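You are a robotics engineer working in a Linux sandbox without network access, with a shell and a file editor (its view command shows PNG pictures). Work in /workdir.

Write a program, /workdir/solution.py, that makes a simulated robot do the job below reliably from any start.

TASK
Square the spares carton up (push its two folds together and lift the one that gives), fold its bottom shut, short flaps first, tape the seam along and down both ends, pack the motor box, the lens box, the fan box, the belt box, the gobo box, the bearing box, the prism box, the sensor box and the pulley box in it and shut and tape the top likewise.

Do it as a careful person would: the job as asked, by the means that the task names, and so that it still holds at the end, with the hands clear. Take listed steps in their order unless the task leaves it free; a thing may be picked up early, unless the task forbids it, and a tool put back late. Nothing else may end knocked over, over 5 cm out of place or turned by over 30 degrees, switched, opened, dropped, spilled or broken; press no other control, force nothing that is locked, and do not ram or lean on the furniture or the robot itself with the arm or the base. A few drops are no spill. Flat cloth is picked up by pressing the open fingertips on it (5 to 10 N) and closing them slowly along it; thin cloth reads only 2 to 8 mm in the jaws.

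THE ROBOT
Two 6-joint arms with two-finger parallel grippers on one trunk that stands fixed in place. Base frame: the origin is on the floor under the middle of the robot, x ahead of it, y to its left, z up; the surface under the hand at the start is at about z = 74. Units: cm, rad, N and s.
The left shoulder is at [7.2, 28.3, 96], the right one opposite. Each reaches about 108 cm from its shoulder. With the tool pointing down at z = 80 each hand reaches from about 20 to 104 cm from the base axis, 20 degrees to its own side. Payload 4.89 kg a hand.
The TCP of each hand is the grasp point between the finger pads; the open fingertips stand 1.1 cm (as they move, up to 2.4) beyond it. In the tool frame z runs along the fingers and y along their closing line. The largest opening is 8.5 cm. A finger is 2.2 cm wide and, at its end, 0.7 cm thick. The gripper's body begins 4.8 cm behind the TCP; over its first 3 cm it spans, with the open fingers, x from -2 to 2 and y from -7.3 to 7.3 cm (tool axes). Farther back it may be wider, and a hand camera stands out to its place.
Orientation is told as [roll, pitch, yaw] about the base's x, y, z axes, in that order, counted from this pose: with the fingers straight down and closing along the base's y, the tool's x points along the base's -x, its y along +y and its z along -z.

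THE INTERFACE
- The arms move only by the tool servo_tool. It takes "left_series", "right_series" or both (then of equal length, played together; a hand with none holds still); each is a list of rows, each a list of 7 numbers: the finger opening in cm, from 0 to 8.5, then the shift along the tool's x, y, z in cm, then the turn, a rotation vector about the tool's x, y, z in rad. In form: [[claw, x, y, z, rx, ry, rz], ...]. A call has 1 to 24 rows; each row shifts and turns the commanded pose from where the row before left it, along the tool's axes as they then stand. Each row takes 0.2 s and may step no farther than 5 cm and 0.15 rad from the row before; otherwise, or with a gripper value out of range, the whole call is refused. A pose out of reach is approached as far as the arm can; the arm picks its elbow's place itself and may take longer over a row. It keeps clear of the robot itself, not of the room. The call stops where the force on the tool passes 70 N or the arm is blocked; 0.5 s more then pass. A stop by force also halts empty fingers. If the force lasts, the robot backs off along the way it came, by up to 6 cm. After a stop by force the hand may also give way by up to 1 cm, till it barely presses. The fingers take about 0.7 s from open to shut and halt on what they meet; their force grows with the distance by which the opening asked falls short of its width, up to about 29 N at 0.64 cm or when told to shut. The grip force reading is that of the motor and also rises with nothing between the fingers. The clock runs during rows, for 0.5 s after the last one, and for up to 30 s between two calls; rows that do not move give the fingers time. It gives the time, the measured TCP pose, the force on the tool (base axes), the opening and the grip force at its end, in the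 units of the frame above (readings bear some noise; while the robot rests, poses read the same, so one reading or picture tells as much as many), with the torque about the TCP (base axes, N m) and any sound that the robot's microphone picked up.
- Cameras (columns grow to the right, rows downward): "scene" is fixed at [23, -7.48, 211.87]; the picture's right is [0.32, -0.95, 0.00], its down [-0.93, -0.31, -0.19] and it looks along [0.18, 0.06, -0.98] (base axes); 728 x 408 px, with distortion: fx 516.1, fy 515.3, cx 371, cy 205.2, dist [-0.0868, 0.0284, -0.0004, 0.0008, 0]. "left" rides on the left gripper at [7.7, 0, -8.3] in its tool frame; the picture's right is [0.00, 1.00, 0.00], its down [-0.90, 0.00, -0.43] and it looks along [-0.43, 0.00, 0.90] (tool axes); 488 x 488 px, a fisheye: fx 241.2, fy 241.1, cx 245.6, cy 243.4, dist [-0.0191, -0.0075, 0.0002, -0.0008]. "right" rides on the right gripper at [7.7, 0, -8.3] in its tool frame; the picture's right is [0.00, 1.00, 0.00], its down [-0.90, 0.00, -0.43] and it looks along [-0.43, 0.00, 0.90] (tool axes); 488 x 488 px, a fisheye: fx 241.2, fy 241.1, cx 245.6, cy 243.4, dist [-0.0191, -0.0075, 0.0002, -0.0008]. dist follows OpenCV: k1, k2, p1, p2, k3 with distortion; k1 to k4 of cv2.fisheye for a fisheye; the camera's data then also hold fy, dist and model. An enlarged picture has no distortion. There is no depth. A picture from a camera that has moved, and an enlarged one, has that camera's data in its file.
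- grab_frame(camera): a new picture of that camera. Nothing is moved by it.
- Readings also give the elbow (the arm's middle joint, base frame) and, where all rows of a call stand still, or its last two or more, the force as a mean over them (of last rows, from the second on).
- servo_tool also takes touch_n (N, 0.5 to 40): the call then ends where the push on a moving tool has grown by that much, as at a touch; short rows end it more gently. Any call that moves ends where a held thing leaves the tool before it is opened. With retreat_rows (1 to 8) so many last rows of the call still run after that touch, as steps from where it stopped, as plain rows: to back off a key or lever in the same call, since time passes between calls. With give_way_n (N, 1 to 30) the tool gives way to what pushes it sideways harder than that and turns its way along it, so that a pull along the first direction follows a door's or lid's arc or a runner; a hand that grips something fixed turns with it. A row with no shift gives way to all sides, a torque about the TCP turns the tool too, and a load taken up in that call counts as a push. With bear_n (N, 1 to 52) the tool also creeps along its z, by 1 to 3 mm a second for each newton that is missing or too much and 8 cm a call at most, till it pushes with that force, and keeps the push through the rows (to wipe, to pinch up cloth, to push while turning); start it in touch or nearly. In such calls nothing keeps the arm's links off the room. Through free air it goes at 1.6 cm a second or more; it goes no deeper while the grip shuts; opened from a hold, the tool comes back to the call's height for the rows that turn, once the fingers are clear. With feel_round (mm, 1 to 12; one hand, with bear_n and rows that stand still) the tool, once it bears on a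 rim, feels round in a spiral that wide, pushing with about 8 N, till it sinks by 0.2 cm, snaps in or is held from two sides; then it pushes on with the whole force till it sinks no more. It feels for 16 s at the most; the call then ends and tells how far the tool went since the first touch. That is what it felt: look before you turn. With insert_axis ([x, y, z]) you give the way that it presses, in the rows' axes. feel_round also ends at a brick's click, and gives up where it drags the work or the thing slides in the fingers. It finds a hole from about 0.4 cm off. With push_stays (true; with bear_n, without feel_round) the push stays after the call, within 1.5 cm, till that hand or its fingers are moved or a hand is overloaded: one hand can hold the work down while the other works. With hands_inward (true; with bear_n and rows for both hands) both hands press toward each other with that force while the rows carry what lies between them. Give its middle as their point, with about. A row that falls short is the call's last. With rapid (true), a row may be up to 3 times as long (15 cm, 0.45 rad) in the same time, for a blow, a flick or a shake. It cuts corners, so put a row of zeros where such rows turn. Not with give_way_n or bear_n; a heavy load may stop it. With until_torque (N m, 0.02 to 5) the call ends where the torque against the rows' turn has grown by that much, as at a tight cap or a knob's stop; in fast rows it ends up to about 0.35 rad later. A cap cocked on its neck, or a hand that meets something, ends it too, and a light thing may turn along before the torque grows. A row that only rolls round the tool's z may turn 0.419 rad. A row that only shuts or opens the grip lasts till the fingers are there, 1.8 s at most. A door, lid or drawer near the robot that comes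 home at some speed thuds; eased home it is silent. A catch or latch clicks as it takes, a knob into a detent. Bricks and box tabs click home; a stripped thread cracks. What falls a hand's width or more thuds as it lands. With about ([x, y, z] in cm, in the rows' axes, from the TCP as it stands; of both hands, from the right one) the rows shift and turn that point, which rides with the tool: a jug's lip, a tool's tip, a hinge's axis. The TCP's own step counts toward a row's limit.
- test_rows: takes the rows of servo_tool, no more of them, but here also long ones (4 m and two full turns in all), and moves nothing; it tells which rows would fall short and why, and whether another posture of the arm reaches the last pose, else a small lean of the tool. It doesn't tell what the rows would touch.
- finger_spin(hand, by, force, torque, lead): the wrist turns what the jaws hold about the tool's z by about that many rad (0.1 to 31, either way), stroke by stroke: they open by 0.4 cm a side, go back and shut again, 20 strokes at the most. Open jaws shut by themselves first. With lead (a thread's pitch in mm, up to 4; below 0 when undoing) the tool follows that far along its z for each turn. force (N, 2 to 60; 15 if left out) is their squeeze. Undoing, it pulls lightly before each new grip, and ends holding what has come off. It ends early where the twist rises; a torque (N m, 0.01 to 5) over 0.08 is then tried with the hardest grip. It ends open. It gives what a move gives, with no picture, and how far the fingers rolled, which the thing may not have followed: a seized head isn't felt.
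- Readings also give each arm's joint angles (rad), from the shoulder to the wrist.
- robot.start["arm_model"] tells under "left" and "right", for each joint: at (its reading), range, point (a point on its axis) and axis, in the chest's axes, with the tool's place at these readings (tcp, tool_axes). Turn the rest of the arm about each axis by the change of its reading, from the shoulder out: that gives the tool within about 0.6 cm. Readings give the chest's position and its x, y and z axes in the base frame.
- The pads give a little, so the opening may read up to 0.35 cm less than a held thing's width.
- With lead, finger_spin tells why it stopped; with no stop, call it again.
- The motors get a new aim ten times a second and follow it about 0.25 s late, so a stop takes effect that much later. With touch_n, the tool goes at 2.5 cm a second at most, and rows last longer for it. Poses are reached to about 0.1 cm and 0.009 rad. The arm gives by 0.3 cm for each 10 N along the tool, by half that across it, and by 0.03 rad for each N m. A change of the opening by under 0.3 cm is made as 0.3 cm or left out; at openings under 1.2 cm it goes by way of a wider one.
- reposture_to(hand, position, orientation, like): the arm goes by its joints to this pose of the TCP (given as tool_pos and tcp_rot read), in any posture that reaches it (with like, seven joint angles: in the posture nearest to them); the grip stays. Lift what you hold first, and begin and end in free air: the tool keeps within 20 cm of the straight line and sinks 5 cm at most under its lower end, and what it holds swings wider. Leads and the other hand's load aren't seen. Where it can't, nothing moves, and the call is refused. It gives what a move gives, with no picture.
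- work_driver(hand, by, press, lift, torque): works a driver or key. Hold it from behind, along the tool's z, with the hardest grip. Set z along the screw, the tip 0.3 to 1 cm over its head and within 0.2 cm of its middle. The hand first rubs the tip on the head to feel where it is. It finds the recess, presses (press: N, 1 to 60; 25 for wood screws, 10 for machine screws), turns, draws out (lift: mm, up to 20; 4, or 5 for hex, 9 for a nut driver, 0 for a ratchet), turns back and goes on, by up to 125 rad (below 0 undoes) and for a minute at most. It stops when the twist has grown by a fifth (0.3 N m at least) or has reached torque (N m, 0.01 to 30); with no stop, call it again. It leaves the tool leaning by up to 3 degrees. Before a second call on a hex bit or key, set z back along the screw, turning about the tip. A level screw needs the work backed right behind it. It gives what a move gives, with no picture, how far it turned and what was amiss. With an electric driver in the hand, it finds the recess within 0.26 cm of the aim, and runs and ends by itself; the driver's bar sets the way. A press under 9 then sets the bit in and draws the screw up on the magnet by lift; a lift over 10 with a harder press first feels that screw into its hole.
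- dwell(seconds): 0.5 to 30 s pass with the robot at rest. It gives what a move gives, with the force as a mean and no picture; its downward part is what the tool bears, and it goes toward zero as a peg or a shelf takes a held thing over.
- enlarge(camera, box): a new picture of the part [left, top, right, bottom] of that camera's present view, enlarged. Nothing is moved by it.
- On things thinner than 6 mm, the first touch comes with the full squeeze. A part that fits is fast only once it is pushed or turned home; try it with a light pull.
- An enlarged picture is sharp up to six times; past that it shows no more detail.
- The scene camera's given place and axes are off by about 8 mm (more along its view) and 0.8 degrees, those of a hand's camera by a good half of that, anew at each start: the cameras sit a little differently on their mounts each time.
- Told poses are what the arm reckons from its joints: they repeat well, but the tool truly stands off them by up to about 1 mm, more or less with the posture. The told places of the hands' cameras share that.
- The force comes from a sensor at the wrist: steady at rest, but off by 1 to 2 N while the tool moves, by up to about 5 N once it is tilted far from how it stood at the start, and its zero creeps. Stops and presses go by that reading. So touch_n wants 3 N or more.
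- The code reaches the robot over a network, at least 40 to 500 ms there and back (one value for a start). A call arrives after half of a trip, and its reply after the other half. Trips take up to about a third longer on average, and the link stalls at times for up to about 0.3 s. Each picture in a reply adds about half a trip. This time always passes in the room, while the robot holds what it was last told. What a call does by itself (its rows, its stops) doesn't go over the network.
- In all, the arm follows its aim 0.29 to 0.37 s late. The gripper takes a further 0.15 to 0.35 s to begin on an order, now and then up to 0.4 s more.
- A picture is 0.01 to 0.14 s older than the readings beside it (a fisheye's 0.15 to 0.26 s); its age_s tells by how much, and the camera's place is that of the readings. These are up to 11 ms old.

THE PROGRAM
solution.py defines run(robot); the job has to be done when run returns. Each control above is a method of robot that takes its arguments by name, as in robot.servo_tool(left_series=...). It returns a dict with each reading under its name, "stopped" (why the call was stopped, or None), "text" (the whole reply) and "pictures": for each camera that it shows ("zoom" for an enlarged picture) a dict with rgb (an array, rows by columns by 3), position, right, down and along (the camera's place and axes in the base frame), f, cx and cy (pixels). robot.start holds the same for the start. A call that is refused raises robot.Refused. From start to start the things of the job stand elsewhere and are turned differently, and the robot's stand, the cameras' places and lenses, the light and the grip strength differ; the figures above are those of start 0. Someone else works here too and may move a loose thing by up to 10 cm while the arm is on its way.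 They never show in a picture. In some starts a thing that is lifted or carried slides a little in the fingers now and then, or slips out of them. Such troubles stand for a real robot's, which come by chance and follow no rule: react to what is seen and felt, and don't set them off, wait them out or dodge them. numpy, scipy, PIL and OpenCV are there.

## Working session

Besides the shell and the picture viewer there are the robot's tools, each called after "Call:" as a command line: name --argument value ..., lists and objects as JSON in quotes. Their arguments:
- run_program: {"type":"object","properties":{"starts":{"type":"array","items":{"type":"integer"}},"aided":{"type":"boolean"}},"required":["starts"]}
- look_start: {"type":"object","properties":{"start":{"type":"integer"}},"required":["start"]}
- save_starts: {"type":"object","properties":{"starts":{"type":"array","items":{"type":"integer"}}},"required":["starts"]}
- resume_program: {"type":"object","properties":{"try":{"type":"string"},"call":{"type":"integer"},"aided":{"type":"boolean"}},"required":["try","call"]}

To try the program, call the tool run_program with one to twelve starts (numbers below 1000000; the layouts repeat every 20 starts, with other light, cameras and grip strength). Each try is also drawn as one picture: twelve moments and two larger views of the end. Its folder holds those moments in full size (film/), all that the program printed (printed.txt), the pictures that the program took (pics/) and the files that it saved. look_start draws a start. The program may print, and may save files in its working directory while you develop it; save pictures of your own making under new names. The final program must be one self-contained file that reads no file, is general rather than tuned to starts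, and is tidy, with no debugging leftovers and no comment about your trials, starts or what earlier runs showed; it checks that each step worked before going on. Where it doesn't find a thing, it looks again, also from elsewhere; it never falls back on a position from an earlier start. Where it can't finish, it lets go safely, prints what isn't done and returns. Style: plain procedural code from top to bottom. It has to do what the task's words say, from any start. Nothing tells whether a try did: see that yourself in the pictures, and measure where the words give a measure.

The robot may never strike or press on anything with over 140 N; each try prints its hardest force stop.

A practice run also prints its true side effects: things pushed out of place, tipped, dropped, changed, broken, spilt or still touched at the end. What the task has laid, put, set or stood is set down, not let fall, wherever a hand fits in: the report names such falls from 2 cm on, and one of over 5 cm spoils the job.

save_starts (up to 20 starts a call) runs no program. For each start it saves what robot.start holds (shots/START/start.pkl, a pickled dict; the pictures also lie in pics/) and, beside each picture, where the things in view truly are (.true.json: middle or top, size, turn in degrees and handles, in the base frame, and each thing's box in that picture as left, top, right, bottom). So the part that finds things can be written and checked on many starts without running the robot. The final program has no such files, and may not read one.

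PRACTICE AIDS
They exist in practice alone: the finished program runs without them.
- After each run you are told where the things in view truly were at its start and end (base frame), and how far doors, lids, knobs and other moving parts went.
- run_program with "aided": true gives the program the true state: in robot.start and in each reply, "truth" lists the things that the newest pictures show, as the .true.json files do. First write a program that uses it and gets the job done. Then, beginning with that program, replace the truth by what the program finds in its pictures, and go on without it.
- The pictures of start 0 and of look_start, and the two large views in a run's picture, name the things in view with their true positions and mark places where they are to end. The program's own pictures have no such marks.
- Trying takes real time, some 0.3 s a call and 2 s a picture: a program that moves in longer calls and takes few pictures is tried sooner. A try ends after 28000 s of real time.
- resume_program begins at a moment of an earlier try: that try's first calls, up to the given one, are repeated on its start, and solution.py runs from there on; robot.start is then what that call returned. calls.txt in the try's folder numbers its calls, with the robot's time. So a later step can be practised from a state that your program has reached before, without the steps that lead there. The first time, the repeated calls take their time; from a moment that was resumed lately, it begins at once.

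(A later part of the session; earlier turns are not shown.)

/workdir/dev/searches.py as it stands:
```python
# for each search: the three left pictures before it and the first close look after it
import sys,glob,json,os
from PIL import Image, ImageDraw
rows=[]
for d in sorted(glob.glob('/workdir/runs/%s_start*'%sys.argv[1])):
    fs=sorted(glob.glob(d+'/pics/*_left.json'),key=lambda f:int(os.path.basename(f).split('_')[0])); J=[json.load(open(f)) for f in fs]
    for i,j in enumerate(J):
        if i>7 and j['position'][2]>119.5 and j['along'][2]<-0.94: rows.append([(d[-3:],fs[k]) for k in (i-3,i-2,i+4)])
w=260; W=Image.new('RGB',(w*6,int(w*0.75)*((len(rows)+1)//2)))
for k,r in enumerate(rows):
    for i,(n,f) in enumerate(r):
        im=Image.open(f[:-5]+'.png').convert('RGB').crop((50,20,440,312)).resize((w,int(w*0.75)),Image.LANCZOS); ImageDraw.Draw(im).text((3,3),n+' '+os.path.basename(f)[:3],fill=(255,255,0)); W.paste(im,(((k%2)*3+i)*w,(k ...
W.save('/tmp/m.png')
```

View /tmp/m.png

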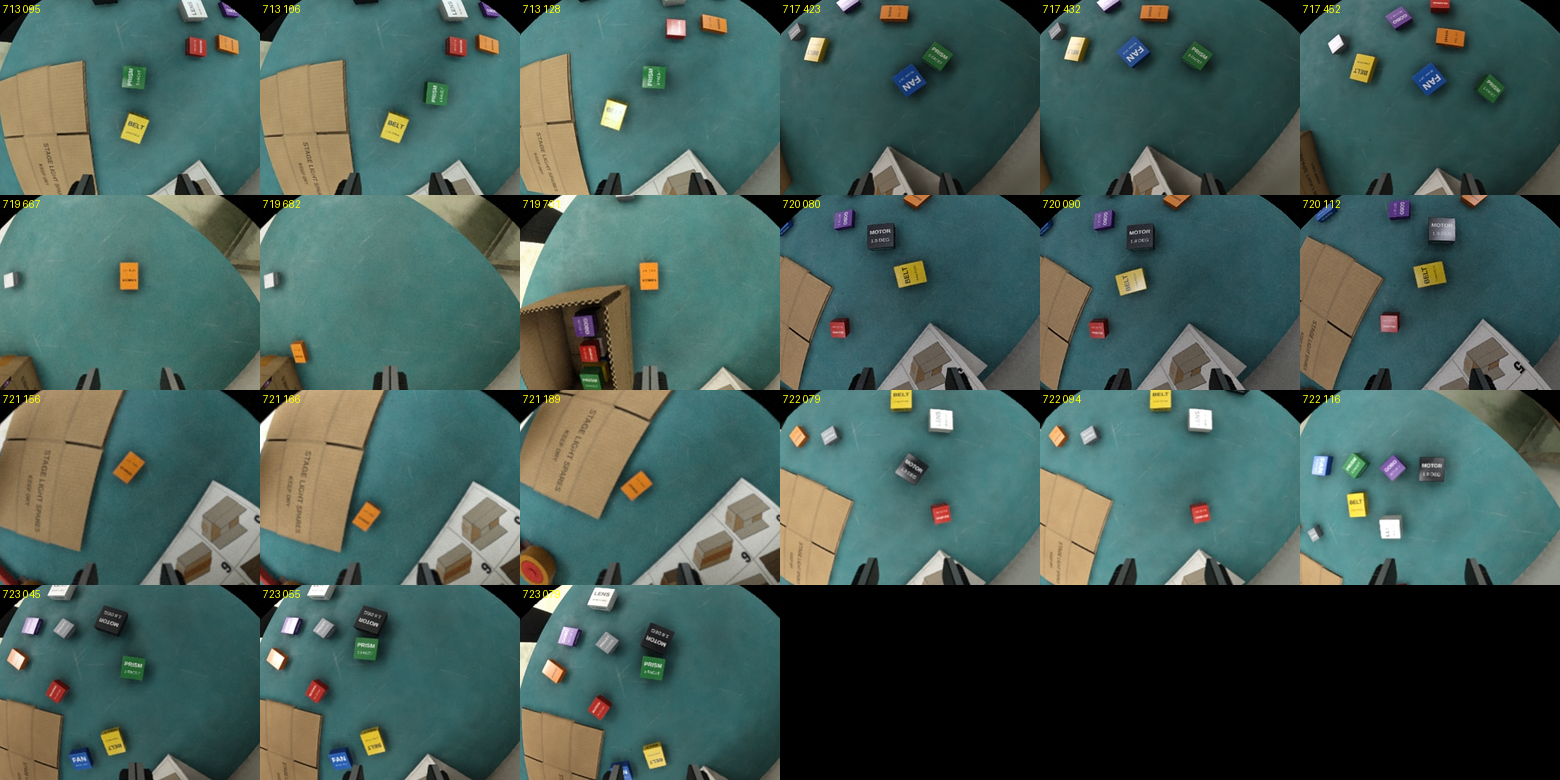

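Call:
run_program --starts '[824,825,826,827,828,829,830,831,832,833,834,835]' --aided false

```text
start 824: the program ran to its end; ended at 1394 s after 748 calls; force stops 0; side effects: none; picture: runs/129_start824/film.png
truly, at the start (base frame, cm): spares carton middle [47.3, -12.9, 74.2], turned -54.0 degrees; motor box middle [64.8, 5.4, 75.8], turned 167.0 degrees; spares carton inside top [44.0, -15.4, 81.8], turned -54.0 degrees; lens box middle [59.9, 19.5, 75.6], turned 146.0 degrees; fan box middle [78.7, 20.0, 75.2], turned 9.0 degrees; belt box middle [69.6, -3.3, 75.1], turned -30.0 degrees; gobo box middle [55.3, 6.9, 75.0], turned -56.0 degrees; bearing box middle [54.5, 35.9, 75.4], turned -169.0 degrees; prism box middle [37.5, 11.8, 75.5], turned 49.0 degrees; sensor box middle [68.3, 22.5, 75.0], turned 178.0 degrees; pulley box middle [44.0, 19.6, 75.3], turned 67.0 degrees; spares carton back wall middle [56.2, -25.0, 75.1], turned to 178.0 degrees (shut 90.0, open 0.0); spares carton back top flap middle [63.2, -19.8, 75.1], turned to 0.0 degrees (shut 90.0, open 0.0); spares carton left wall middle [45.3, -10.1, 74.8], turned to 2.0 degrees (shut 90.0, open 0.0); spares carton front top flap middle [54.3, -7.8, 74.2], turned to 0.0 degrees (shut 90.0, open 0.0); spares carton left top flap middle [51.9, -5.2, 74.8], turned to 0.0 degrees (shut 90.0, open 0.0)
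truly, at the end (base frame, cm): spares carton middle [56.4, -10.6, 79.0], turned -56.0 degrees; spares carton right top flap middle [54.1, -21.3, 83.4], turned to 90.0 degrees (shut 90.0, open 0.0); spares carton left top flap middle [46.2, -8.9, 83.4], turned to 90.0 degrees (shut 90.0, open 0.0); spares carton right wall middle [56.4, -24.4, 79.0], turned to 87.6 degrees (shut 90.0, open 0.0); spares carton left wall middle [43.9, -5.8, 79.0], turned to 87.6 degrees (shut 90.0, open 0.0); spares carton back top flap middle [47.1, -17.5, 83.8], turned to 90.3 degrees (shut 90.0, open 0.0); spares carton front top flap middle [53.2, -12.7, 83.8], turned to 90.3 degrees (shut 90.0, open 0.0); red tape gun middle [61.9, -42.3, 76.9], turned -11.0 degrees; spares carton back wall middle [44.0, -19.6, 79.0], turned to 92.4 degrees (shut 90.0, open 0.0)
truly, parts that move: spares carton back wall turns from 90 (shut) to 0 (open) degrees: 178 at the start, 70 to 178 on the way, 92.4 at the end; spares carton back top flap turns from 90 (shut) to 0 (open) degrees: 0 at the start, 0 to 90.4 on the way, 90.3 at the end; spares carton left wall turns from 90 (shut) to 0 (open) degrees: 2 at the start, 2 to 110 on the way, 87.6 at the end; spares carton front top flap turns from 90 (shut) to 0 (open) degrees: 0 at the start, 0 to 90.3 on the way, 90.3 at the end; spares carton left top flap turns from 90 (shut) to 0 (open) degrees: 0 at the start, 0 to 90.7 on the way, 90 at the end; spares carton back bottom flap turns from 90 (shut) to 0 (open) degrees: 0 at the start, -0.3 to 90.3 on the way, 90 at the end; spares carton left bottom flap turns from 90 (shut) to 0 (open) degrees: 0 at the start, 0 to 92.1 on the way, 89.7 at the end; spares carton right bottom flap turns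 from 90 (shut) to 0 (open) degrees: -0 at the start, -0 to 92 on the way, 89.7 at the end
The carton is packed, and taped at the bottom and the top.

start 825: the program ran to its end; ended at 1524 s after 791 calls; force stops 0; side effects: none; picture: runs/129_start825/film.png
truly, at the start (base frame, cm): motor box middle [59.2, 10.5, 75.8], turned 4.0 degrees; spares carton inside top [44.8, -35.6, 81.8], turned 9.0 degrees; lens box middle [49.5, 6.8, 75.6], turned -4.0 degrees; fan box middle [66.0, -7.9, 75.2], turned -18.0 degrees; belt box middle [53.0, -8.9, 75.1], turned -25.0 degrees; gobo box middle [71.1, 2.8, 75.0], turned -24.0 degrees; bearing box middle [67.1, 13.3, 75.4], turned -52.0 degrees; prism box middle [41.0, 10.9, 75.5], turned 15.0 degrees; sensor box middle [43.2, -7.3, 75.0], turned -155.0 degrees; pulley box middle [48.8, 17.4, 75.3], turned -62.0 degrees; spares carton front bottom flap middle [45.5, -40.0, 74.2], turned to 0.0 degrees (shut 90.0, open 0.0); spares carton left bottom flap middle [42.0, -40.2, 74.8], turned to 0.0 degrees (shut 90.0, open 0.0); spares carton back bottom flap middle [60.4, -37.6, 75.1], turned to 0.0 degrees (shut 90.0, open 0.0); spares carton left wall middle [40.7, -32.0, 74.8], turned to 2.0 degrees (shut 90.0, open 0.0); spares carton back wall middle [59.0, -29.1, 75.1], turned to 178.0 degrees (shut 90.0, open 0.0); red tape gun middle [53.0, -66.6, 76.9], turned -2.0 degrees
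truly, at the end (base frame, cm): spares carton middle [56.4, -10.4, 79.0], turned -55.0 degrees; spares carton right top flap middle [54.3, -21.2, 83.4], turned to 90.0 degrees (shut 90.0, open 0.0); spares carton left top flap middle [46.2, -8.9, 83.4], turned to 90.0 degrees (shut 90.0, open 0.0); spares carton right wall middle [56.6, -24.2, 79.0], turned to 87.5 degrees (shut 90.0, open 0.0); spares carton left wall middle [43.9, -5.8, 79.0], turned to 87.5 degrees (shut 90.0, open 0.0); spares carton back top flap middle [47.2, -17.5, 83.8], turned to 90.3 degrees (shut 90.0, open 0.0); spares carton front top flap middle [53.2, -12.6, 83.8], turned to 90.3 degrees (shut 90.0, open 0.0); spares carton back wall middle [44.1, -19.6, 79.0], turned to 92.5 degrees (shut 90.0, open 0.0); carton leaflet middle [87.5, -31.2, 87.3], turned -82.0 degrees; red tape gun middle [52.8, -66.4, 76.9], turned -1.0 degrees
truly, parts that move: spares carton front bottom flap turns from 90 (shut) to 0 (open) degrees: 0 at the start, 0 to 90.4 on the way, 90 at the end; spares carton left bottom flap turns from 90 (shut) to 0 (open) degrees: 0 at the start, 0 to 92.3 on the way, 89.7 at the end; spares carton back bottom flap turns from 90 (shut) to 0 (open) degrees: 0 at the start, -1.5 to 90.3 on the way, 90 at the end; spares carton left wall turns from 90 (shut) to 0 (open) degrees: 2 at the start, 2 to 110 on the way, 87.5 at the end; spares carton back wall turns from 90 (shut) to 0 (open) degrees: 178 at the start, 70 to 178 on the way, 92.5 at the end; spares carton back top flap turns from 90 (shut) to 0 (open) degrees: 0 at the start, 0 to 90.4 on the way, 90.3 at the end; spares carton front top flap turns from 90 (shut) to 0 (open) degrees: 0 at the start, 0 to 90.3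 on the way, 90.3 at the end; spares carton left top flap turns from 90 (shut) to 0 (open) degrees: 0 at the start, 0 to 90.7 on the way, 90 at the end
The carton is packed, and taped at the bottom and the top.

start 826: the program ran to its end; ended at 1359 s after 793 calls; force stops 0; side effects: none; picture: runs/129_start826/film.png
truly, at the start (base frame, cm): spares carton middle [53.3, -23.9, 74.2], turned -100.0 degrees; motor box middle [69.0, 19.9, 75.8], turned 62.0 degrees; spares carton inside top [49.1, -23.1, 81.8], turned -100.0 degrees; lens box middle [71.2, -7.0, 75.6], turned -11.0 degrees; fan box middle [37.2, 12.9, 75.2], turned -106.0 degrees; belt box middle [47.3, -5.0, 75.1], turned -113.0 degrees; gobo box middle [42.8, 5.1, 75.0], turned -110.0 degrees; bearing box middle [51.2, 11.5, 75.4], turned -1.0 degrees; prism box middle [73.2, 5.0, 75.5], turned -143.0 degrees; sensor box middle [62.7, 9.2, 75.0], turned -107.0 degrees; pulley box middle [55.3, -6.6, 75.3], turned -88.0 degrees; spares carton back top flap middle [59.1, -40.2, 75.1], turned to 0.0 degrees (shut 90.0, open 0.0); spares carton back wall middle [50.6, -38.6, 75.1], turned to 178.0 degrees (shut 90.0, open 0.0); spares carton right top flap middle [58.1, -43.5, 74.4], turned to -0.0 degrees (shut 90.0, open 0.0); spares carton right wall middle [49.9, -42.1, 74.4], turned to 2.0 degrees (shut 90.0, open 0.0); spares carton front top flap middle [61.8, -25.4, 74.2], turned to 0.0 degrees (shut 90.0, open 0.0)
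truly, at the end (base frame, cm): spares carton middle [56.3, -10.4, 79.0], turned -56.0 degrees; spares carton right top flap middle [54.2, -21.1, 83.4], turned to 90.0 degrees (shut 90.0, open 0.0); spares carton left top flap middle [46.1, -8.8, 83.4], turned to 90.0 degrees (shut 90.0, open 0.0); spares carton right wall middle [56.5, -24.2, 79.0], turned to 87.5 degrees (shut 90.0, open 0.0); spares carton left wall middle [43.9, -5.7, 79.0], turned to 87.5 degrees (shut 90.0, open 0.0); spares carton back top flap middle [47.2, -17.4, 83.8], turned to 90.3 degrees (shut 90.0, open 0.0); spares carton front top flap middle [53.2, -12.5, 83.8], turned to 90.3 degrees (shut 90.0, open 0.0); spares carton back wall middle [44.0, -19.5, 79.0], turned to 92.5 degrees (shut 90.0, open 0.0); carton leaflet middle [89.1, -31.6, 87.3], turned -85.0 degrees; red tape gun middle [63.4, -66.0, 76.9], turned 17.0 degrees
truly, parts that move: spares carton back top flap turns from 90 (shut) to 0 (open) degrees: 0 at the start, 0 to 90.4 on the way, 90.3 at the end; spares carton back wall turns from 90 (shut) to 0 (open) degrees: 178 at the start, 69.8 to 178 on the way, 92.5 at the end; spares carton right top flap turns from 90 (shut) to 0 (open) degrees: -0 at the start, -0 to 90.8 on the way, 90 at the end; spares carton right wall turns from 90 (shut) to 0 (open) degrees: 2 at the start, 2 to 110.2 on the way, 87.5 at the end; spares carton front top flap turns from 90 (shut) to 0 (open) degrees: 0 at the start, 0 to 90.3 on the way, 90.3 at the end; spares carton left wall turns from 90 (shut) to 0 (open) degrees: 2 at the start, 2 to 110.2 on the way, 87.5 at the end; spares carton left bottom flap turns from 90 (shut) to 0 (open) degrees: 0 at the start, 0 to 91.9 on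 the way, 89.7 at the end; spares carton left top flap turns from 90 (shut) to 0 (open) degrees: 0 at the start, 0 to 91.4 on the way, 90 at the end
The carton is packed, and taped at the bottom and the top.

start 827: the program ran to its end; ended at 1217 s after 777 calls; force stops 0; side effects: none; picture: runs/129_start827/film.png
truly, at the start (base frame, cm): spares carton middle [40.5, -7.0, 74.2], turned -79.0 degrees; motor box middle [50.4, 11.2, 75.8], turned 31.0 degrees; spares carton inside top [36.4, -7.8, 81.8], turned -79.0 degrees; lens box middle [59.6, 32.7, 75.6], turned 45.0 degrees; fan box middle [33.6, 31.2, 75.2], turned -156.0 degrees; belt box middle [62.7, 2.6, 75.1], turned 71.0 degrees; gobo box middle [67.2, 21.8, 75.0], turned 51.0 degrees; bearing box middle [29.7, 16.8, 75.4], turned -19.0 degrees; prism box middle [36.6, 14.3, 75.5], turned 58.0 degrees; sensor box middle [48.2, 21.6, 75.0], turned 116.0 degrees; pulley box middle [51.8, 28.3, 75.3], turned 40.0 degrees; carton leaflet middle [81.7, -8.0, 87.3], turned -86.0 degrees; spares carton back top flap middle [51.8, -20.1, 75.1], turned to 0.0 degrees (shut 90.0, open 0.0); spares carton back wall middle [43.3, -21.7, 75.1], turned to 178.0 degrees (shut 90.0, open 0.0); spares carton front top flap middle [49.0, -5.4, 74.2], turned to 0.0 degrees (shut 90.0, open 0.0); red tape gun middle [49.5, -43.7, 76.9], turned 27.0 degrees
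truly, at the end (base frame, cm): spares carton middle [56.4, -6.5, 79.0], turned -56.0 degrees; spares carton right top flap middle [54.1, -17.2, 83.4], turned to 90.0 degrees (shut 90.0, open 0.0); spares carton left top flap middle [46.2, -4.8, 83.4], turned to 90.0 degrees (shut 90.0, open 0.0); spares carton right wall middle [56.4, -20.3, 79.0], turned to 87.5 degrees (shut 90.0, open 0.0); spares carton left wall middle [44.0, -1.7, 79.0], turned to 87.5 degrees (shut 90.0, open 0.0); spares carton back top flap middle [47.1, -13.4, 83.8], turned to 90.3 degrees (shut 90.0, open 0.0); spares carton front top flap middle [53.2, -8.6, 83.8], turned to 90.3 degrees (shut 90.0, open 0.0); red tape gun middle [49.6, -43.8, 76.9], turned 27.0 degrees; spares carton back wall middle [44.0, -15.5, 79.0], turned to 92.5 degrees (shut 90.0, open 0.0); carton leaflet middle [81.7, -8.0, 87.3], turned -86.0 degrees
truly, parts that move: spares carton back top flap turns from 90 (shut) to 0 (open) degrees: 0 at the start, 0 to 90.4 on the way, 90.3 at the end; spares carton back wall turns from 90 (shut) to 0 (open) degrees: 178 at the start, 70.2 to 178 on the way, 92.5 at the end; spares carton front top flap turns from 90 (shut) to 0 (open) degrees: 0 at the start, 0 to 90.3 on the way, 90.3 at the end; spares carton left top flap turns from 90 (shut) to 0 (open) degrees: 0 at the start, 0 to 91.6 on the way, 90 at the end; spares carton left wall turns from 90 (shut) to 0 (open) degrees: 2 at the start, 2 to 109.8 on the way, 87.5 at the end; spares carton right top flap turns from 90 (shut) to 0 (open) degrees: -0 at the start, -0 to 90.9 on the way, 90 at the end; spares carton right wall turns from 90 (shut) to 0 (open) degrees: 2 at the start, 2 to 89.7 on the way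, 87.5 at the end; spares carton back bottom flap turns from 90 (shut) to 0 (open) degrees: 0 at the start, -1.5 to 90.3 on the way, 90 at the end
The carton is packed, and taped at the bottom and the top.

start 828: the program ran to its end; ended at 1208 s after 735 calls; force stops 0; side effects: none; picture: runs/129_start828/film.png
truly, at the start (base frame, cm): spares carton middle [56.0, -12.6, 74.2], turned -56.0 degrees; motor box middle [53.6, 5.3, 75.8], turned 22.0 degrees; spares carton inside top [52.5, -14.9, 81.8], turned -56.0 degrees; lens box middle [57.5, 33.3, 75.6], turned 26.0 degrees; fan box middle [54.9, 18.3, 75.2], turned 149.0 degrees; belt box middle [72.6, 11.2, 75.1], turned -65.0 degrees; gobo box middle [78.3, 0.4, 75.0], turned 72.0 degrees; bearing box middle [46.5, 9.0, 75.4], turned 140.0 degrees; prism box middle [62.6, 6.3, 75.5], turned -172.0 degrees; sensor box middle [73.2, 24.6, 75.0], turned -26.0 degrees; pulley box middle [47.0, 16.2, 75.3], turned 175.0 degrees; spares carton back bottom flap middle [57.2, -29.8, 75.1], turned to 0.0 degrees (shut 90.0, open 0.0); spares carton back wall middle [64.4, -25.0, 75.1], turned to 178.0 degrees (shut 90.0, open 0.0); spares carton back top flap middle [71.5, -20.2, 75.1], turned to 0.0 degrees (shut 90.0, open 0.0); spares carton front bottom flap middle [48.8, -17.4, 74.2], turned to 0.0 degrees (shut 90.0, open 0.0); spares carton left bottom flap middle [47.2, -14.3, 74.8], turned to 0.0 degrees (shut 90.0, open 0.0)
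truly, at the end (base frame, cm): spares carton middle [56.4, -10.5, 79.0], turned -56.0 degrees; spares carton right top flap middle [54.1, -21.3, 83.4], turned to 90.0 degrees (shut 90.0, open 0.0); spares carton left top flap middle [46.2, -8.8, 83.4], turned to 90.0 degrees (shut 90.0, open 0.0); spares carton right wall middle [56.3, -24.4, 79.0], turned to 87.5 degrees (shut 90.0, open 0.0); spares carton left wall middle [44.0, -5.7, 79.0], turned to 87.5 degrees (shut 90.0, open 0.0); spares carton back top flap middle [47.1, -17.4, 83.8], turned to 90.3 degrees (shut 90.0, open 0.0); spares carton front top flap middle [53.2, -12.6, 83.8], turned to 90.3 degrees (shut 90.0, open 0.0); spares carton back wall middle [43.9, -19.5, 79.0], turned to 92.5 degrees (shut 90.0, open 0.0); red tape gun middle [65.2, -54.6, 76.9], turned 15.0 degrees
truly, parts that move: spares carton back bottom flap turns from 90 (shut) to 0 (open) degrees: 0 at the start, -0.5 to 90.3 on the way, 90 at the end; spares carton back wall turns from 90 (shut) to 0 (open) degrees: 178 at the start, 68.9 to 178 on the way, 92.5 at the end; spares carton back top flap turns from 90 (shut) to 0 (open) degrees: 0 at the start, 0 to 90.4 on the way, 90.3 at the end; spares carton front bottom flap turns from 90 (shut) to 0 (open) degrees: 0 at the start, 0 to 90.4 on the way, 90 at the end; spares carton left bottom flap turns from 90 (shut) to 0 (open) degrees: 0 at the start, 0 to 92.4 on the way, 89.7 at the end; spares carton left top flap turns from 90 (shut) to 0 (open) degrees: 0 at the start, 0 to 91.4 on the way, 90 at the end; spares carton front top flap turns from 90 (shut) to 0 (open) degrees: 0 at the start, 0 to 90.3 on the way, 90.3 at the end; spares carton left wall turns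 from 90 (shut) to 0 (open) degrees: 2 at the start, 2 to 111.1 on the way, 87.5 at the end
The carton is packed, and taped at the bottom and the top.

start 829: the program ran to its end; ended at 1242 s after 771 calls; force stops 0; side effects: none; picture: runs/129_start829/film.png
truly, at the start (base frame, cm): spares carton middle [51.0, -14.5, 74.2], turned -90.0 degrees; motor box middle [60.5, 3.3, 75.8], turned -61.0 degrees; spares carton inside top [46.8, -14.5, 81.8], turned -90.0 degrees; lens box middle [73.2, 3.4, 75.6], turned 12.0 degrees; fan box middle [70.1, -8.0, 75.2], turned 78.0 degrees; belt box middle [44.0, 7.1, 75.1], turned -100.0 degrees; gobo box middle [52.9, 26.8, 75.0], turned -88.0 degrees; bearing box middle [43.1, 12.5, 75.4], turned 3.0 degrees; prism box middle [54.5, 13.0, 75.5], turned 84.0 degrees; sensor box middle [71.1, 22.5, 75.0], turned 161.0 degrees; pulley box middle [50.8, -0.3, 75.3], turned 55.0 degrees; spares carton back top flap middle [59.6, -29.5, 75.1], turned to 0.0 degrees (shut 90.0, open 0.0); spares carton back wall middle [51.0, -29.5, 75.1], turned to 178.0 degrees (shut 90.0, open 0.0); carton leaflet middle [93.9, -20.0, 87.3], turned -90.0 degrees; spares carton front top flap middle [59.6, -14.5, 74.2], turned to 0.0 degrees (shut 90.0, open 0.0); red tape gun middle [54.9, -51.8, 76.9], turned 5.0 degrees
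truly, at the end (base frame, cm): spares carton middle [56.4, -10.5, 79.0], turned -56.0 degrees; spares carton right top flap middle [54.2, -21.3, 83.4], turned to 90.0 degrees (shut 90.0, open 0.0); spares carton left top flap middle [46.2, -8.9, 83.4], turned to 90.0 degrees (shut 90.0, open 0.0); spares carton right wall middle [56.4, -24.4, 79.0], turned to 87.5 degrees (shut 90.0, open 0.0); spares carton left wall middle [43.9, -5.8, 79.0], turned to 87.5 degrees (shut 90.0, open 0.0); spares carton back top flap middle [47.1, -17.5, 83.8], turned to 90.3 degrees (shut 90.0, open 0.0); spares carton front top flap middle [53.2, -12.7, 83.8], turned to 90.3 degrees (shut 90.0, open 0.0); spares carton back wall middle [44.0, -19.6, 79.0], turned to 92.5 degrees (shut 90.0, open 0.0); red tape gun middle [54.7, -51.6, 76.9], turned 6.0 degrees; carton leaflet middle [93.9, -20.0, 87.3], turned -90.0 degrees
truly, parts that move: spares carton back top flap turns from 90 (shut) to 0 (open) degrees: 0 at the start, 0 to 90.4 on the way, 90.3 at the end; spares carton back wall turns from 90 (shut) to 0 (open) degrees: 178 at the start, 70.3 to 178 on the way, 92.5 at the end; spares carton front top flap turns from 90 (shut) to 0 (open) degrees: 0 at the start, 0 to 90.3 on the way, 90.3 at the end; spares carton left top flap turns from 90 (shut) to 0 (open) degrees: 0 at the start, 0 to 91.5 on the way, 90 at the end; spares carton left wall turns from 90 (shut) to 0 (open) degrees: 2 at the start, 2 to 109.7 on the way, 87.5 at the end; spares carton left bottom flap turns from 90 (shut) to 0 (open) degrees: 0 at the start, 0 to 92.1 on the way, 89.7 at the end; spares carton front bottom flap turns from 90 (shut) to 0 (open) degrees: 0 at the start, 0 to 90.4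 on the way, 90 at the end; spares carton right wall turns from 90 (shut) to 0 (open) degrees: 2 at the start, 2 to 90.3 on the way, 87.5 at the end
The carton is packed, and taped at the bottom and the top.

start 830: the program ran to its end; ended at 1589 s after 760 calls; force stops 0; side effects: none; picture: runs/129_start830/film.png
truly, at the start (base frame, cm): spares carton middle [54.9, -19.9, 74.2], turned -104.0 degrees; motor box middle [41.2, -1.5, 75.8], turned -105.0 degrees; spares carton inside top [50.8, -18.9, 81.8], turned -104.0 degrees; lens box middle [56.5, 5.6, 75.6], turned -43.0 degrees; fan box middle [50.0, -2.8, 75.2], turned 107.0 degrees; belt box middle [38.0, 8.0, 75.1], turned -134.0 degrees; gobo box middle [64.3, 4.9, 75.0], turned 73.0 degrees; bearing box middle [38.5, 19.1, 75.4], turned 85.0 degrees; prism box middle [48.6, 16.5, 75.5], turned -125.0 degrees; sensor box middle [47.9, 24.6, 75.0], turned 70.0 degrees; pulley box middle [61.6, 21.0, 75.3], turned -163.0 degrees; carton leaflet middle [80.7, -21.0, 87.3], turned -94.0 degrees; spares carton back top flap middle [59.7, -36.5, 75.1], turned to 0.0 degrees (shut 90.0, open 0.0); spares carton front top flap middle [63.3, -21.9, 74.2], turned to 0.0 degrees (shut 90.0, open 0.0); spares carton back wall middle [51.3, -34.4, 75.1], turned to 178.0 degrees (shut 90.0, open 0.0); spares carton left top flap middle [63.7, -18.4, 74.8], turned to 0.0 degrees (shut 90.0, open 0.0)
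truly, at the end (base frame, cm): spares carton middle [56.5, -10.7, 79.0], turned -56.0 degrees; spares carton right top flap middle [54.4, -21.3, 83.4], turned to 90.0 degrees (shut 90.0, open 0.0); spares carton left top flap middle [46.2, -9.0, 83.4], turned to 90.0 degrees (shut 90.0, open 0.0); spares carton right wall middle [56.6, -24.4, 79.0], turned to 88.5 degrees (shut 90.0, open 0.0); spares carton left wall middle [43.9, -6.0, 79.0], turned to 88.5 degrees (shut 90.0, open 0.0); spares carton back top flap middle [47.2, -17.5, 83.8], turned to 90.3 degrees (shut 90.0, open 0.0); spares carton front top flap middle [53.4, -12.8, 83.8], turned to 90.3 degrees (shut 90.0, open 0.0); spares carton back wall middle [44.1, -19.7, 79.0], turned to 91.5 degrees (shut 90.0, open 0.0); carton leaflet middle [80.7, -21.0, 87.3], turned -94.0 degrees; red tape gun middle [52.8, -55.4, 76.9], turned 19.0 degrees
truly, parts that move: spares carton back top flap turns from 90 (shut) to 0 (open) degrees: 0 at the start, 0 to 90.4 on the way, 90.3 at the end; spares carton front top flap turns from 90 (shut) to 0 (open) degrees: 0 at the start, -0.1 to 90.3 on the way, 90.3 at the end; spares carton back wall turns from 90 (shut) to 0 (open) degrees: 178 at the start, 70.2 to 178 on the way, 91.5 at the end; spares carton left top flap turns from 90 (shut) to 0 (open) degrees: 0 at the start, 0 to 91.3 on the way, 90 at the end; spares carton left wall turns from 90 (shut) to 0 (open) degrees: 2 at the start, 2 to 109.8 on the way, 88.5 at the end; spares carton left bottom flap turns from 90 (shut) to 0 (open) degrees: 0 at the start, 0 to 92.1 on the way, 89.7 at the end; spares carton front bottom flap turns from 90 (shut) to 0 (open) degrees: 0 at the start, 0 to 90.4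 on the way, 90 at the end; spares carton right wall turns from 90 (shut) to 0 (open) degrees: 2 at the start, 2 to 89.9 on the way, 88.5 at the end
The carton is packed, and taped at the bottom and the top.

start 831: the program ran to its end; ended at 1432 s after 808 calls; force stops 0; side effects: none; picture: runs/129_start831/film.png
truly, at the start (base frame, cm): spares carton middle [40.0, -27.4, 74.2], turned -56.0 degrees; motor box middle [36.1, -5.7, 75.8], turned -121.0 degrees; spares carton inside top [36.5, -29.7, 81.8], turned -56.0 degrees; lens box middle [65.3, -6.7, 75.6], turned 130.0 degrees; fan box middle [56.4, 1.8, 75.2], turned 169.0 degrees; belt box middle [66.7, 5.2, 75.1], turned 162.0 degrees; gobo box middle [37.3, 15.4, 75.0], turned -40.0 degrees; bearing box middle [46.9, 16.1, 75.4], turned 150.0 degrees; prism box middle [55.8, -17.0, 75.5], turned -173.0 degrees; sensor box middle [50.3, -5.3, 75.0], turned -117.0 degrees; pulley box middle [35.5, 5.4, 75.3], turned 162.0 degrees; spares carton back wall middle [48.3, -39.9, 75.1], turned to 178.0 degrees (shut 90.0, open 0.0); spares carton back top flap middle [55.5, -35.1, 75.1], turned to 0.0 degrees (shut 90.0, open 0.0); spares carton back bottom flap middle [41.2, -44.6, 75.1], turned to 0.0 degrees (shut 90.0, open 0.0); red tape gun middle [59.5, -63.6, 76.9], turned 26.0 degrees; spares carton front top flap middle [47.2, -22.6, 74.2], turned to 0.0 degrees (shut 90.0, open 0.0)
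truly, at the end (base frame, cm): spares carton middle [56.4, -10.5, 79.0], turned -56.0 degrees; spares carton right top flap middle [54.1, -21.2, 83.4], turned to 90.0 degrees (shut 90.0, open 0.0); spares carton left top flap middle [46.2, -8.8, 83.4], turned to 90.0 degrees (shut 90.0, open 0.0); spares carton right wall middle [56.4, -24.3, 79.0], turned to 87.4 degrees (shut 90.0, open 0.0); spares carton left wall middle [44.0, -5.7, 79.0], turned to 87.4 degrees (shut 90.0, open 0.0); spares carton back top flap middle [47.2, -17.4, 83.8], turned to 90.3 degrees (shut 90.0, open 0.0); spares carton front top flap middle [53.2, -12.6, 83.8], turned to 90.3 degrees (shut 90.0, open 0.0); spares carton back wall middle [44.0, -19.5, 79.0], turned to 92.6 degrees (shut 90.0, open 0.0); carton leaflet middle [85.6, -23.7, 87.3], turned -97.0 degrees; red tape gun middle [58.3, -63.8, 76.9], turned 27.0 degrees
truly, parts that move: spares carton back wall turns from 90 (shut) to 0 (open) degrees: 178 at the start, 71.4 to 178 on the way, 92.6 at the end; spares carton back top flap turns from 90 (shut) to 0 (open) degrees: 0 at the start, 0 to 90.4 on the way, 90.3 at the end; spares carton back bottom flap turns from 90 (shut) to 0 (open) degrees: 0 at the start, -1.5 to 90.3 on the way, 90 at the end; spares carton front top flap turns from 90 (shut) to 0 (open) degrees: 0 at the start, 0 to 90.3 on the way, 90.3 at the end; spares carton left top flap turns from 90 (shut) to 0 (open) degrees: 0 at the start, 0 to 91 on the way, 90 at the end; spares carton left wall turns from 90 (shut) to 0 (open) degrees: 2 at the start, 2 to 108.6 on the way, 87.4 at the end; spares carton right wall turns from 90 (shut) to 0 (open) degrees: 2 at the start, 2 to 89.6 on the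 way, 87.4 at the end; spares carton front bottom flap turns from 90 (shut) to 0 (open) degrees: 0 at the start, -0.3 to 90.4 on the way, 90 at the end
The carton is packed, and taped at the bottom and the top.

start 832: the program ran to its end; ended at 1374 s after 752 calls; force stops 0; side effects: none; picture: runs/129_start832/film.png
truly, at the start (base frame, cm): spares carton middle [46.0, -19.5, 74.2], turned -90.0 degrees; motor box middle [73.1, 5.6, 75.8], turned 128.0 degrees; spares carton inside top [41.8, -19.5, 81.8], turned -90.0 degrees; lens box middle [52.8, -1.6, 75.6], turned -79.0 degrees; fan box middle [47.3, 10.0, 75.2], turned 33.0 degrees; belt box middle [65.6, 8.5, 75.1], turned -13.0 degrees; gobo box middle [58.6, 6.6, 75.0], turned -166.0 degrees; bearing box middle [73.2, 19.5, 75.4], turned -28.0 degrees; prism box middle [57.6, 20.1, 75.5], turned 23.0 degrees; sensor box middle [39.0, 3.4, 75.0], turned -43.0 degrees; pulley box middle [37.6, -3.7, 75.3], turned 112.0 degrees; spares carton back top flap middle [54.6, -34.5, 75.1], turned to 0.0 degrees (shut 90.0, open 0.0); spares carton back wall middle [46.0, -34.5, 75.1], turned to 178.0 degrees (shut 90.0, open 0.0); spares carton front top flap middle [54.6, -19.5, 74.2], turned to 0.0 degrees (shut 90.0, open 0.0); spares carton left top flap middle [54.2, -16.0, 74.8], turned to 0.0 degrees (shut 90.0, open 0.0); spares carton back bottom flap middle [37.4, -34.5, 75.1], turned to 0.0 degrees (shut 90.0, open 0.0)
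truly, at the end (base frame, cm): spares carton middle [56.5, -10.5, 79.0], turned -56.0 degrees; spares carton right top flap middle [54.3, -21.1, 83.4], turned to 90.0 degrees (shut 90.0, open 0.0); spares carton left top flap middle [46.2, -8.9, 83.4], turned to 90.0 degrees (shut 90.0, open 0.0); spares carton right wall middle [56.6, -24.2, 79.0], turned to 88.7 degrees (shut 90.0, open 0.0); spares carton left wall middle [43.9, -5.8, 79.0], turned to 88.7 degrees (shut 90.0, open 0.0); spares carton back top flap middle [47.1, -17.3, 83.8], turned to 90.3 degrees (shut 90.0, open 0.0); spares carton front top flap middle [53.4, -12.7, 83.8], turned to 90.3 degrees (shut 90.0, open 0.0); spares carton back wall middle [44.0, -19.4, 79.0], turned to 91.3 degrees (shut 90.0, open 0.0); red tape gun middle [51.7, -54.2, 76.9], turned 30.0 degrees; carton leaflet middle [85.2, -23.9, 87.3], turned -91.0 degrees
truly, parts that move: spares carton back top flap turns from 90 (shut) to 0 (open) degrees: 0 at the start, 0 to 90.4 on the way, 90.3 at the end; spares carton back wall turns from 90 (shut) to 0 (open) degrees: 178 at the start, 70.4 to 178 on the way, 91.3 at the end; spares carton front top flap turns from 90 (shut) to 0 (open) degrees: 0 at the start, 0 to 90.3 on the way, 90.3 at the end; spares carton left top flap turns from 90 (shut) to 0 (open) degrees: 0 at the start, 0 to 91.1 on the way, 90 at the end; spares carton back bottom flap turns from 90 (shut) to 0 (open) degrees: 0 at the start, 0 to 90.3 on the way, 90 at the end; spares carton left wall turns from 90 (shut) to 0 (open) degrees: 2 at the start, 2 to 109.6 on the way, 88.7 at the end; spares carton left bottom flap turns from 90 (shut) to 0 (open) degrees: 0 at the start, 0 to 92.6 on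 the way, 89.7 at the end; spares carton right wall turns from 90 (shut) to 0 (open) degrees: 2 at the start, 2 to 90.3 on the way, 88.7 at the end
The carton is packed, and taped at the bottom and the top.

start 833: the program ran to its end; ended at 1155 s after 740 calls; force stops 0; side effects: none; picture: runs/129_start833/film.png
truly, at the start (base frame, cm): spares carton middle [44.1, -15.8, 74.2], turned -55.0 degrees; motor box middle [40.7, 6.5, 75.8], turned 74.0 degrees; spares carton inside top [40.7, -18.3, 81.8], turned -55.0 degrees; lens box middle [58.5, 21.2, 75.6], turned 140.0 degrees; fan box middle [48.7, 21.7, 75.2], turned -78.0 degrees; belt box middle [63.7, -5.7, 75.1], turned 15.0 degrees; gobo box middle [64.2, 29.8, 75.0], turned -129.0 degrees; bearing box middle [60.1, 8.9, 75.4], turned -85.0 degrees; prism box middle [57.9, 2.3, 75.5], turned 119.0 degrees; sensor box middle [73.6, 3.0, 75.0], turned -89.0 degrees; pulley box middle [35.1, 13.7, 75.3], turned -33.0 degrees; carton leaflet middle [86.0, -25.9, 87.3], turned -102.0 degrees; spares carton back top flap middle [59.8, -23.1, 75.1], turned to 0.0 degrees (shut 90.0, open 0.0); spares carton back wall middle [52.8, -28.1, 75.1], turned to 178.0 degrees (shut 90.0, open 0.0); red tape gun middle [50.9, -55.7, 76.9], turned 13.0 degrees; spares carton back bottom flap middle [45.7, -33.1, 75.1], turned to 0.0 degrees (shut 90.0, open 0.0)
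truly, at the end (base frame, cm): spares carton middle [56.4, -10.4, 79.0], turned -56.0 degrees; spares carton right top flap middle [54.2, -21.2, 83.4], turned to 90.0 degrees (shut 90.0, open 0.0); spares carton left top flap middle [46.2, -8.8, 83.4], turned to 90.0 degrees (shut 90.0, open 0.0); spares carton right wall middle [56.5, -24.3, 79.0], turned to 87.5 degrees (shut 90.0, open 0.0); spares carton left wall middle [43.9, -5.7, 79.0], turned to 87.5 degrees (shut 90.0, open 0.0); spares carton back top flap middle [47.2, -17.4, 83.8], turned to 90.3 degrees (shut 90.0, open 0.0); spares carton front top flap middle [53.2, -12.6, 83.8], turned to 90.3 degrees (shut 90.0, open 0.0); spares carton back wall middle [44.0, -19.6, 79.0], turned to 92.5 degrees (shut 90.0, open 0.0); red tape gun middle [51.0, -55.4, 76.9], turned 14.0 degrees; carton leaflet middle [86.0, -25.9, 87.3], turned -102.0 degrees
truly, parts that move: spares carton back top flap turns from 90 (shut) to 0 (open) degrees: 0 at the start, 0 to 90.4 on the way, 90.3 at the end; spares carton back wall turns from 90 (shut) to 0 (open) degrees: 178 at the start, 70.6 to 178 on the way, 92.5 at the end; spares carton back bottom flap turns from 90 (shut) to 0 (open) degrees: 0 at the start, -1.5 to 90.3 on the way, 90 at the end; spares carton left top flap turns from 90 (shut) to 0 (open) degrees: 0 at the start, 0 to 91.8 on the way, 90 at the end; spares carton front top flap turns from 90 (shut) to 0 (open) degrees: 0 at the start, 0 to 90.3 on the way, 90.3 at the end; spares carton left wall turns from 90 (shut) to 0 (open) degrees: 2 at the start, 2 to 109.4 on the way, 87.5 at the end; spares carton right top flap turns from 90 (shut) to 0 (open) degrees: -0 at the start, -0 to 91.2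 on the way, 90 at the end; spares carton right bottom flap turns from 90 (shut) to 0 (open) degrees: -0 at the start, -0 to 92.1 on the way, 89.7 at the end
The carton is packed, and taped at the bottom and the top.

start 834: the program ran to its end; ended at 1110 s after 716 calls; force stops 0; side effects: none; picture: runs/129_start834/film.png
truly, at the start (base frame, cm): spares carton middle [34.2, -1.6, 74.2], turned -97.0 degrees; motor box middle [63.8, 4.6, 75.8], turned -98.0 degrees; spares carton inside top [30.0, -1.1, 81.8], turned -97.0 degrees; lens box middle [56.7, 13.3, 75.6], turned -47.0 degrees; fan box middle [39.8, 28.6, 75.2], turned 118.0 degrees; belt box middle [66.0, 22.9, 75.1], turned 58.0 degrees; gobo box middle [68.3, 11.5, 75.0], turned -175.0 degrees; bearing box middle [42.5, 17.2, 75.4], turned -32.0 degrees; prism box middle [39.8, 36.8, 75.5], turned 65.0 degrees; sensor box middle [30.1, 18.5, 75.0], turned -79.0 degrees; pulley box middle [57.4, 2.9, 75.3], turned 17.0 degrees; spares carton back top flap middle [41.1, -17.5, 75.1], turned to 0.0 degrees (shut 90.0, open 0.0); carton leaflet middle [78.5, -21.6, 87.3], turned -93.0 degrees; spares carton front top flap middle [42.8, -2.6, 74.2], turned to 0.0 degrees (shut 90.0, open 0.0); spares carton left top flap middle [42.8, 0.9, 74.8], turned to 0.0 degrees (shut 90.0, open 0.0); spares carton right top flap middle [40.3, -20.9, 74.4], turned to -0.0 degrees (shut 90.0, open 0.0)
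truly, at the end (base frame, cm): spares carton middle [56.4, -9.1, 79.0], turned -56.0 degrees; spares carton left top flap middle [46.2, -7.4, 83.4], turned to 90.0 degrees (shut 90.0, open 0.0); spares carton right top flap middle [54.2, -19.8, 83.4], turned to 90.0 degrees (shut 90.0, open 0.0); spares carton left wall middle [44.0, -4.3, 79.0], turned to 87.4 degrees (shut 90.0, open 0.0); spares carton right wall middle [56.4, -22.9, 79.0], turned to 87.4 degrees (shut 90.0, open 0.0); spares carton back top flap middle [47.2, -16.0, 83.8], turned to 90.3 degrees (shut 90.0, open 0.0); spares carton front top flap middle [53.2, -11.2, 83.8], turned to 90.3 degrees (shut 90.0, open 0.0); carton leaflet middle [78.5, -21.6, 87.3], turned -93.0 degrees; spares carton back wall middle [44.0, -18.2, 79.0], turned to 92.6 degrees (shut 90.0, open 0.0); red tape gun middle [43.7, -44.1, 76.9], turned -12.0 degrees
truly, parts that move: spares carton back top flap turns from 90 (shut) to 0 (open) degrees: 0 at the start, 0 to 90.4 on the way, 90.3 at the end; spares carton front top flap turns from 90 (shut) to 0 (open) degrees: 0 at the start, 0 to 90.3 on the way, 90.3 at the end; spares carton left top flap turns from 90 (shut) to 0 (open) degrees: 0 at the start, 0 to 91.4 on the way, 90 at the end; spares carton right top flap turns from 90 (shut) to 0 (open) degrees: -0 at the start, -0 to 90.5 on the way, 90 at the end; spares carton left wall turns from 90 (shut) to 0 (open) degrees: 2 at the start, 2 to 109.4 on the way, 87.4 at the end; spares carton left bottom flap turns from 90 (shut) to 0 (open) degrees: 0 at the start, 0 to 93.2 on the way, 89.7 at the end; spares carton back wall turns from 90 (shut) to 0 (open) degrees: 178 at the start, 70.6 to 178 on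 the way, 92.6 at the end; spares carton right wall turns from 90 (shut) to 0 (open) degrees: 2 at the start, 2 to 109.4 on the way, 87.4 at the end
The carton is packed, and taped at the bottom and the top.

start 835: the program ran to its end; ended at 1160 s after 755 calls; force stops 0; side effects: none; picture: runs/129_start835/film.png
truly, at the start (base frame, cm): motor box middle [55.0, 9.6, 75.8], turned 76.0 degrees; spares carton inside top [46.8, -21.9, 81.8], turned 13.0 degrees; lens box middle [70.2, 4.9, 75.6], turned -23.0 degrees; fan box middle [63.0, 8.6, 75.2], turned -160.0 degrees; belt box middle [63.4, 18.6, 75.1], turned 168.0 degrees; gobo box middle [71.5, 14.1, 75.0], turned 124.0 degrees; bearing box middle [38.1, -1.6, 75.4], turned -37.0 degrees; prism box middle [46.2, 10.7, 75.5], turned -137.0 degrees; sensor box middle [39.3, 14.6, 75.0], turned -175.0 degrees; pulley box middle [37.2, 5.1, 75.3], turned -46.0 degrees; spares carton back bottom flap middle [62.4, -22.9, 75.1], turned to 0.0 degrees (shut 90.0, open 0.0); spares carton front bottom flap middle [47.8, -26.2, 74.2], turned to 0.0 degrees (shut 90.0, open 0.0); spares carton left bottom flap middle [44.3, -26.6, 74.8], turned to 0.0 degrees (shut 90.0, open 0.0); red tape gun middle [54.1, -53.3, 76.9], turned -21.0 degrees; spares carton back wall middle [60.5, -14.4, 75.1], turned to 178.0 degrees (shut 90.0, open 0.0); spares carton left wall middle [42.5, -18.5, 74.8], turned to 2.0 degrees (shut 90.0, open 0.0)
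truly, at the end (base frame, cm): spares carton middle [56.2, -10.5, 79.0], turned -55.0 degrees; spares carton left top flap middle [45.9, -9.0, 83.4], turned to 90.0 degrees (shut 90.0, open 0.0); spares carton right top flap middle [54.2, -21.2, 83.4], turned to 90.0 degrees (shut 90.0, open 0.0); spares carton left wall middle [43.6, -6.0, 79.0], turned to 88.2 degrees (shut 90.0, open 0.0); spares carton right wall middle [56.5, -24.3, 79.0], turned to 88.2 degrees (shut 90.0, open 0.0); spares carton back top flap middle [47.1, -17.5, 83.8], turned to 90.3 degrees (shut 90.0, open 0.0); spares carton front top flap middle [53.1, -12.7, 83.8], turned to 90.3 degrees (shut 90.0, open 0.0); spares carton back wall middle [43.9, -19.7, 79.0], turned to 91.8 degrees (shut 90.0, open 0.0); red tape gun middle [54.3, -53.2, 76.9], turned -20.0 degrees; carton leaflet middle [86.5, -21.1, 87.3], turned -91.0 degrees
truly, parts that move: spares carton back bottom flap turns from 90 (shut) to 0 (open) degrees: 0 at the start, 0 to 90.3 on the way, 90 at the end; spares carton front bottom flap turns from 90 (shut) to 0 (open) degrees: 0 at the start, 0 to 90.4 on the way, 90 at the end; spares carton left bottom flap turns from 90 (shut) to 0 (open) degrees: 0 at the start, 0 to 92.4 on the way, 89.7 at the end; spares carton back wall turns from 90 (shut) to 0 (open) degrees: 178 at the start, 69.9 to 178 on the way, 91.8 at the end; spares carton left wall turns from 90 (shut) to 0 (open) degrees: 2 at the start, 2 to 110.1 on the way, 88.2 at the end; spares carton back top flap turns from 90 (shut) to 0 (open) degrees: 0 at the start, 0 to 90.4 on the way, 90.3 at the end; spares carton front top flap turns from 90 (shut) to 0 (open) degrees: 0 at the start, 0 to 90.3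 on the way, 90.3 at the end; spares carton left top flap turns from 90 (shut) to 0 (open) degrees: 0 at the start, 0 to 91.7 on the way, 90 at the end
The carton is packed, and taped at the bottom and the top.
```

```bash
cd /workdir/dev; cp ../solution.py final129.py; mkdir -p bak129; cp p?.py bak129/; python3 tapes.py 129; cp /tmp/m.png /tmp/a.png; python3 packed.py 129 | cut -c1-100; cp /tmp/m.png /tmp/b.png; grep -c reposture ../runs/129_start*/calls.txt | cut -c14-21,32- | tr '\n' ' '; python3 searches.py 129; cp /tmp/m.png /tmp/c.png
```

```text
start824 ['360_'] ['809_']
start825 ['443_'] ['854_']
start826 ['443_'] ['853_']
start827 ['357_'] ['834_']
start828 ['373_'] ['793_']
start829 ['400_'] ['830_']
start830 ['404_'] ['823_']
start831 ['400_'] ['868_']
start832 ['399_'] ['813_']
start833 ['367_'] ['798_']
start834 ['356_'] ['773_']
start835 ['395_'] ['814_']
824 watches 10 left looks in packing 17 gun grips ['226', '676'] searches ['505'] pair ['640_left', 
825 watches 10 left looks in packing 9 gun grips ['308', '723'] searches ['163'] pair ['688_left', '
826 watches 10 left looks in packing 9 gun grips ['309', '722'] searches ['099'] pair ['688_left', '
827 watches 11 left looks in packing 19 gun grips ['221', '702'] searches ['558'] pair ['666_left', 
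828 watches 10 left looks in packing 9 gun grips ['238', '658'] searches [] pair ['621_left', '622_r
829 watches 10 left looks in packing 11 gun grips ['264', '698'] searches [] pair ['661_left', '662_
830 watches 10 left looks in packing 11 gun grips ['271', '692'] searches ['135'] pair ['656_left', 
831 watches 10 left looks in packing 9 gun grips ['264', '681'] searches ['817'] pair ['645_left', '
832 watches 10 left looks in packing 9 gun grips ['266', '681'] searches [] pair ['644_left', '645_r
833 watches 10 left looks in packing 11 gun grips ['235', '669'] searches [] pair ['634_left', '635_
834 watches 10 left looks in packing 9 gun grips ['222', '641'] searches [] pair ['605_left', '606_r
835 watches 10 left looks in packing 10 gun grips ['263', '685'] searches [] pair ['649_left', '650_
tart824/4 tart825/4 tart826/4 tart827/4 tart828/4 tart829/4 tart830/4 tart831/4 tart832/4 tart833/4 tart834/4 tart835/4 
```

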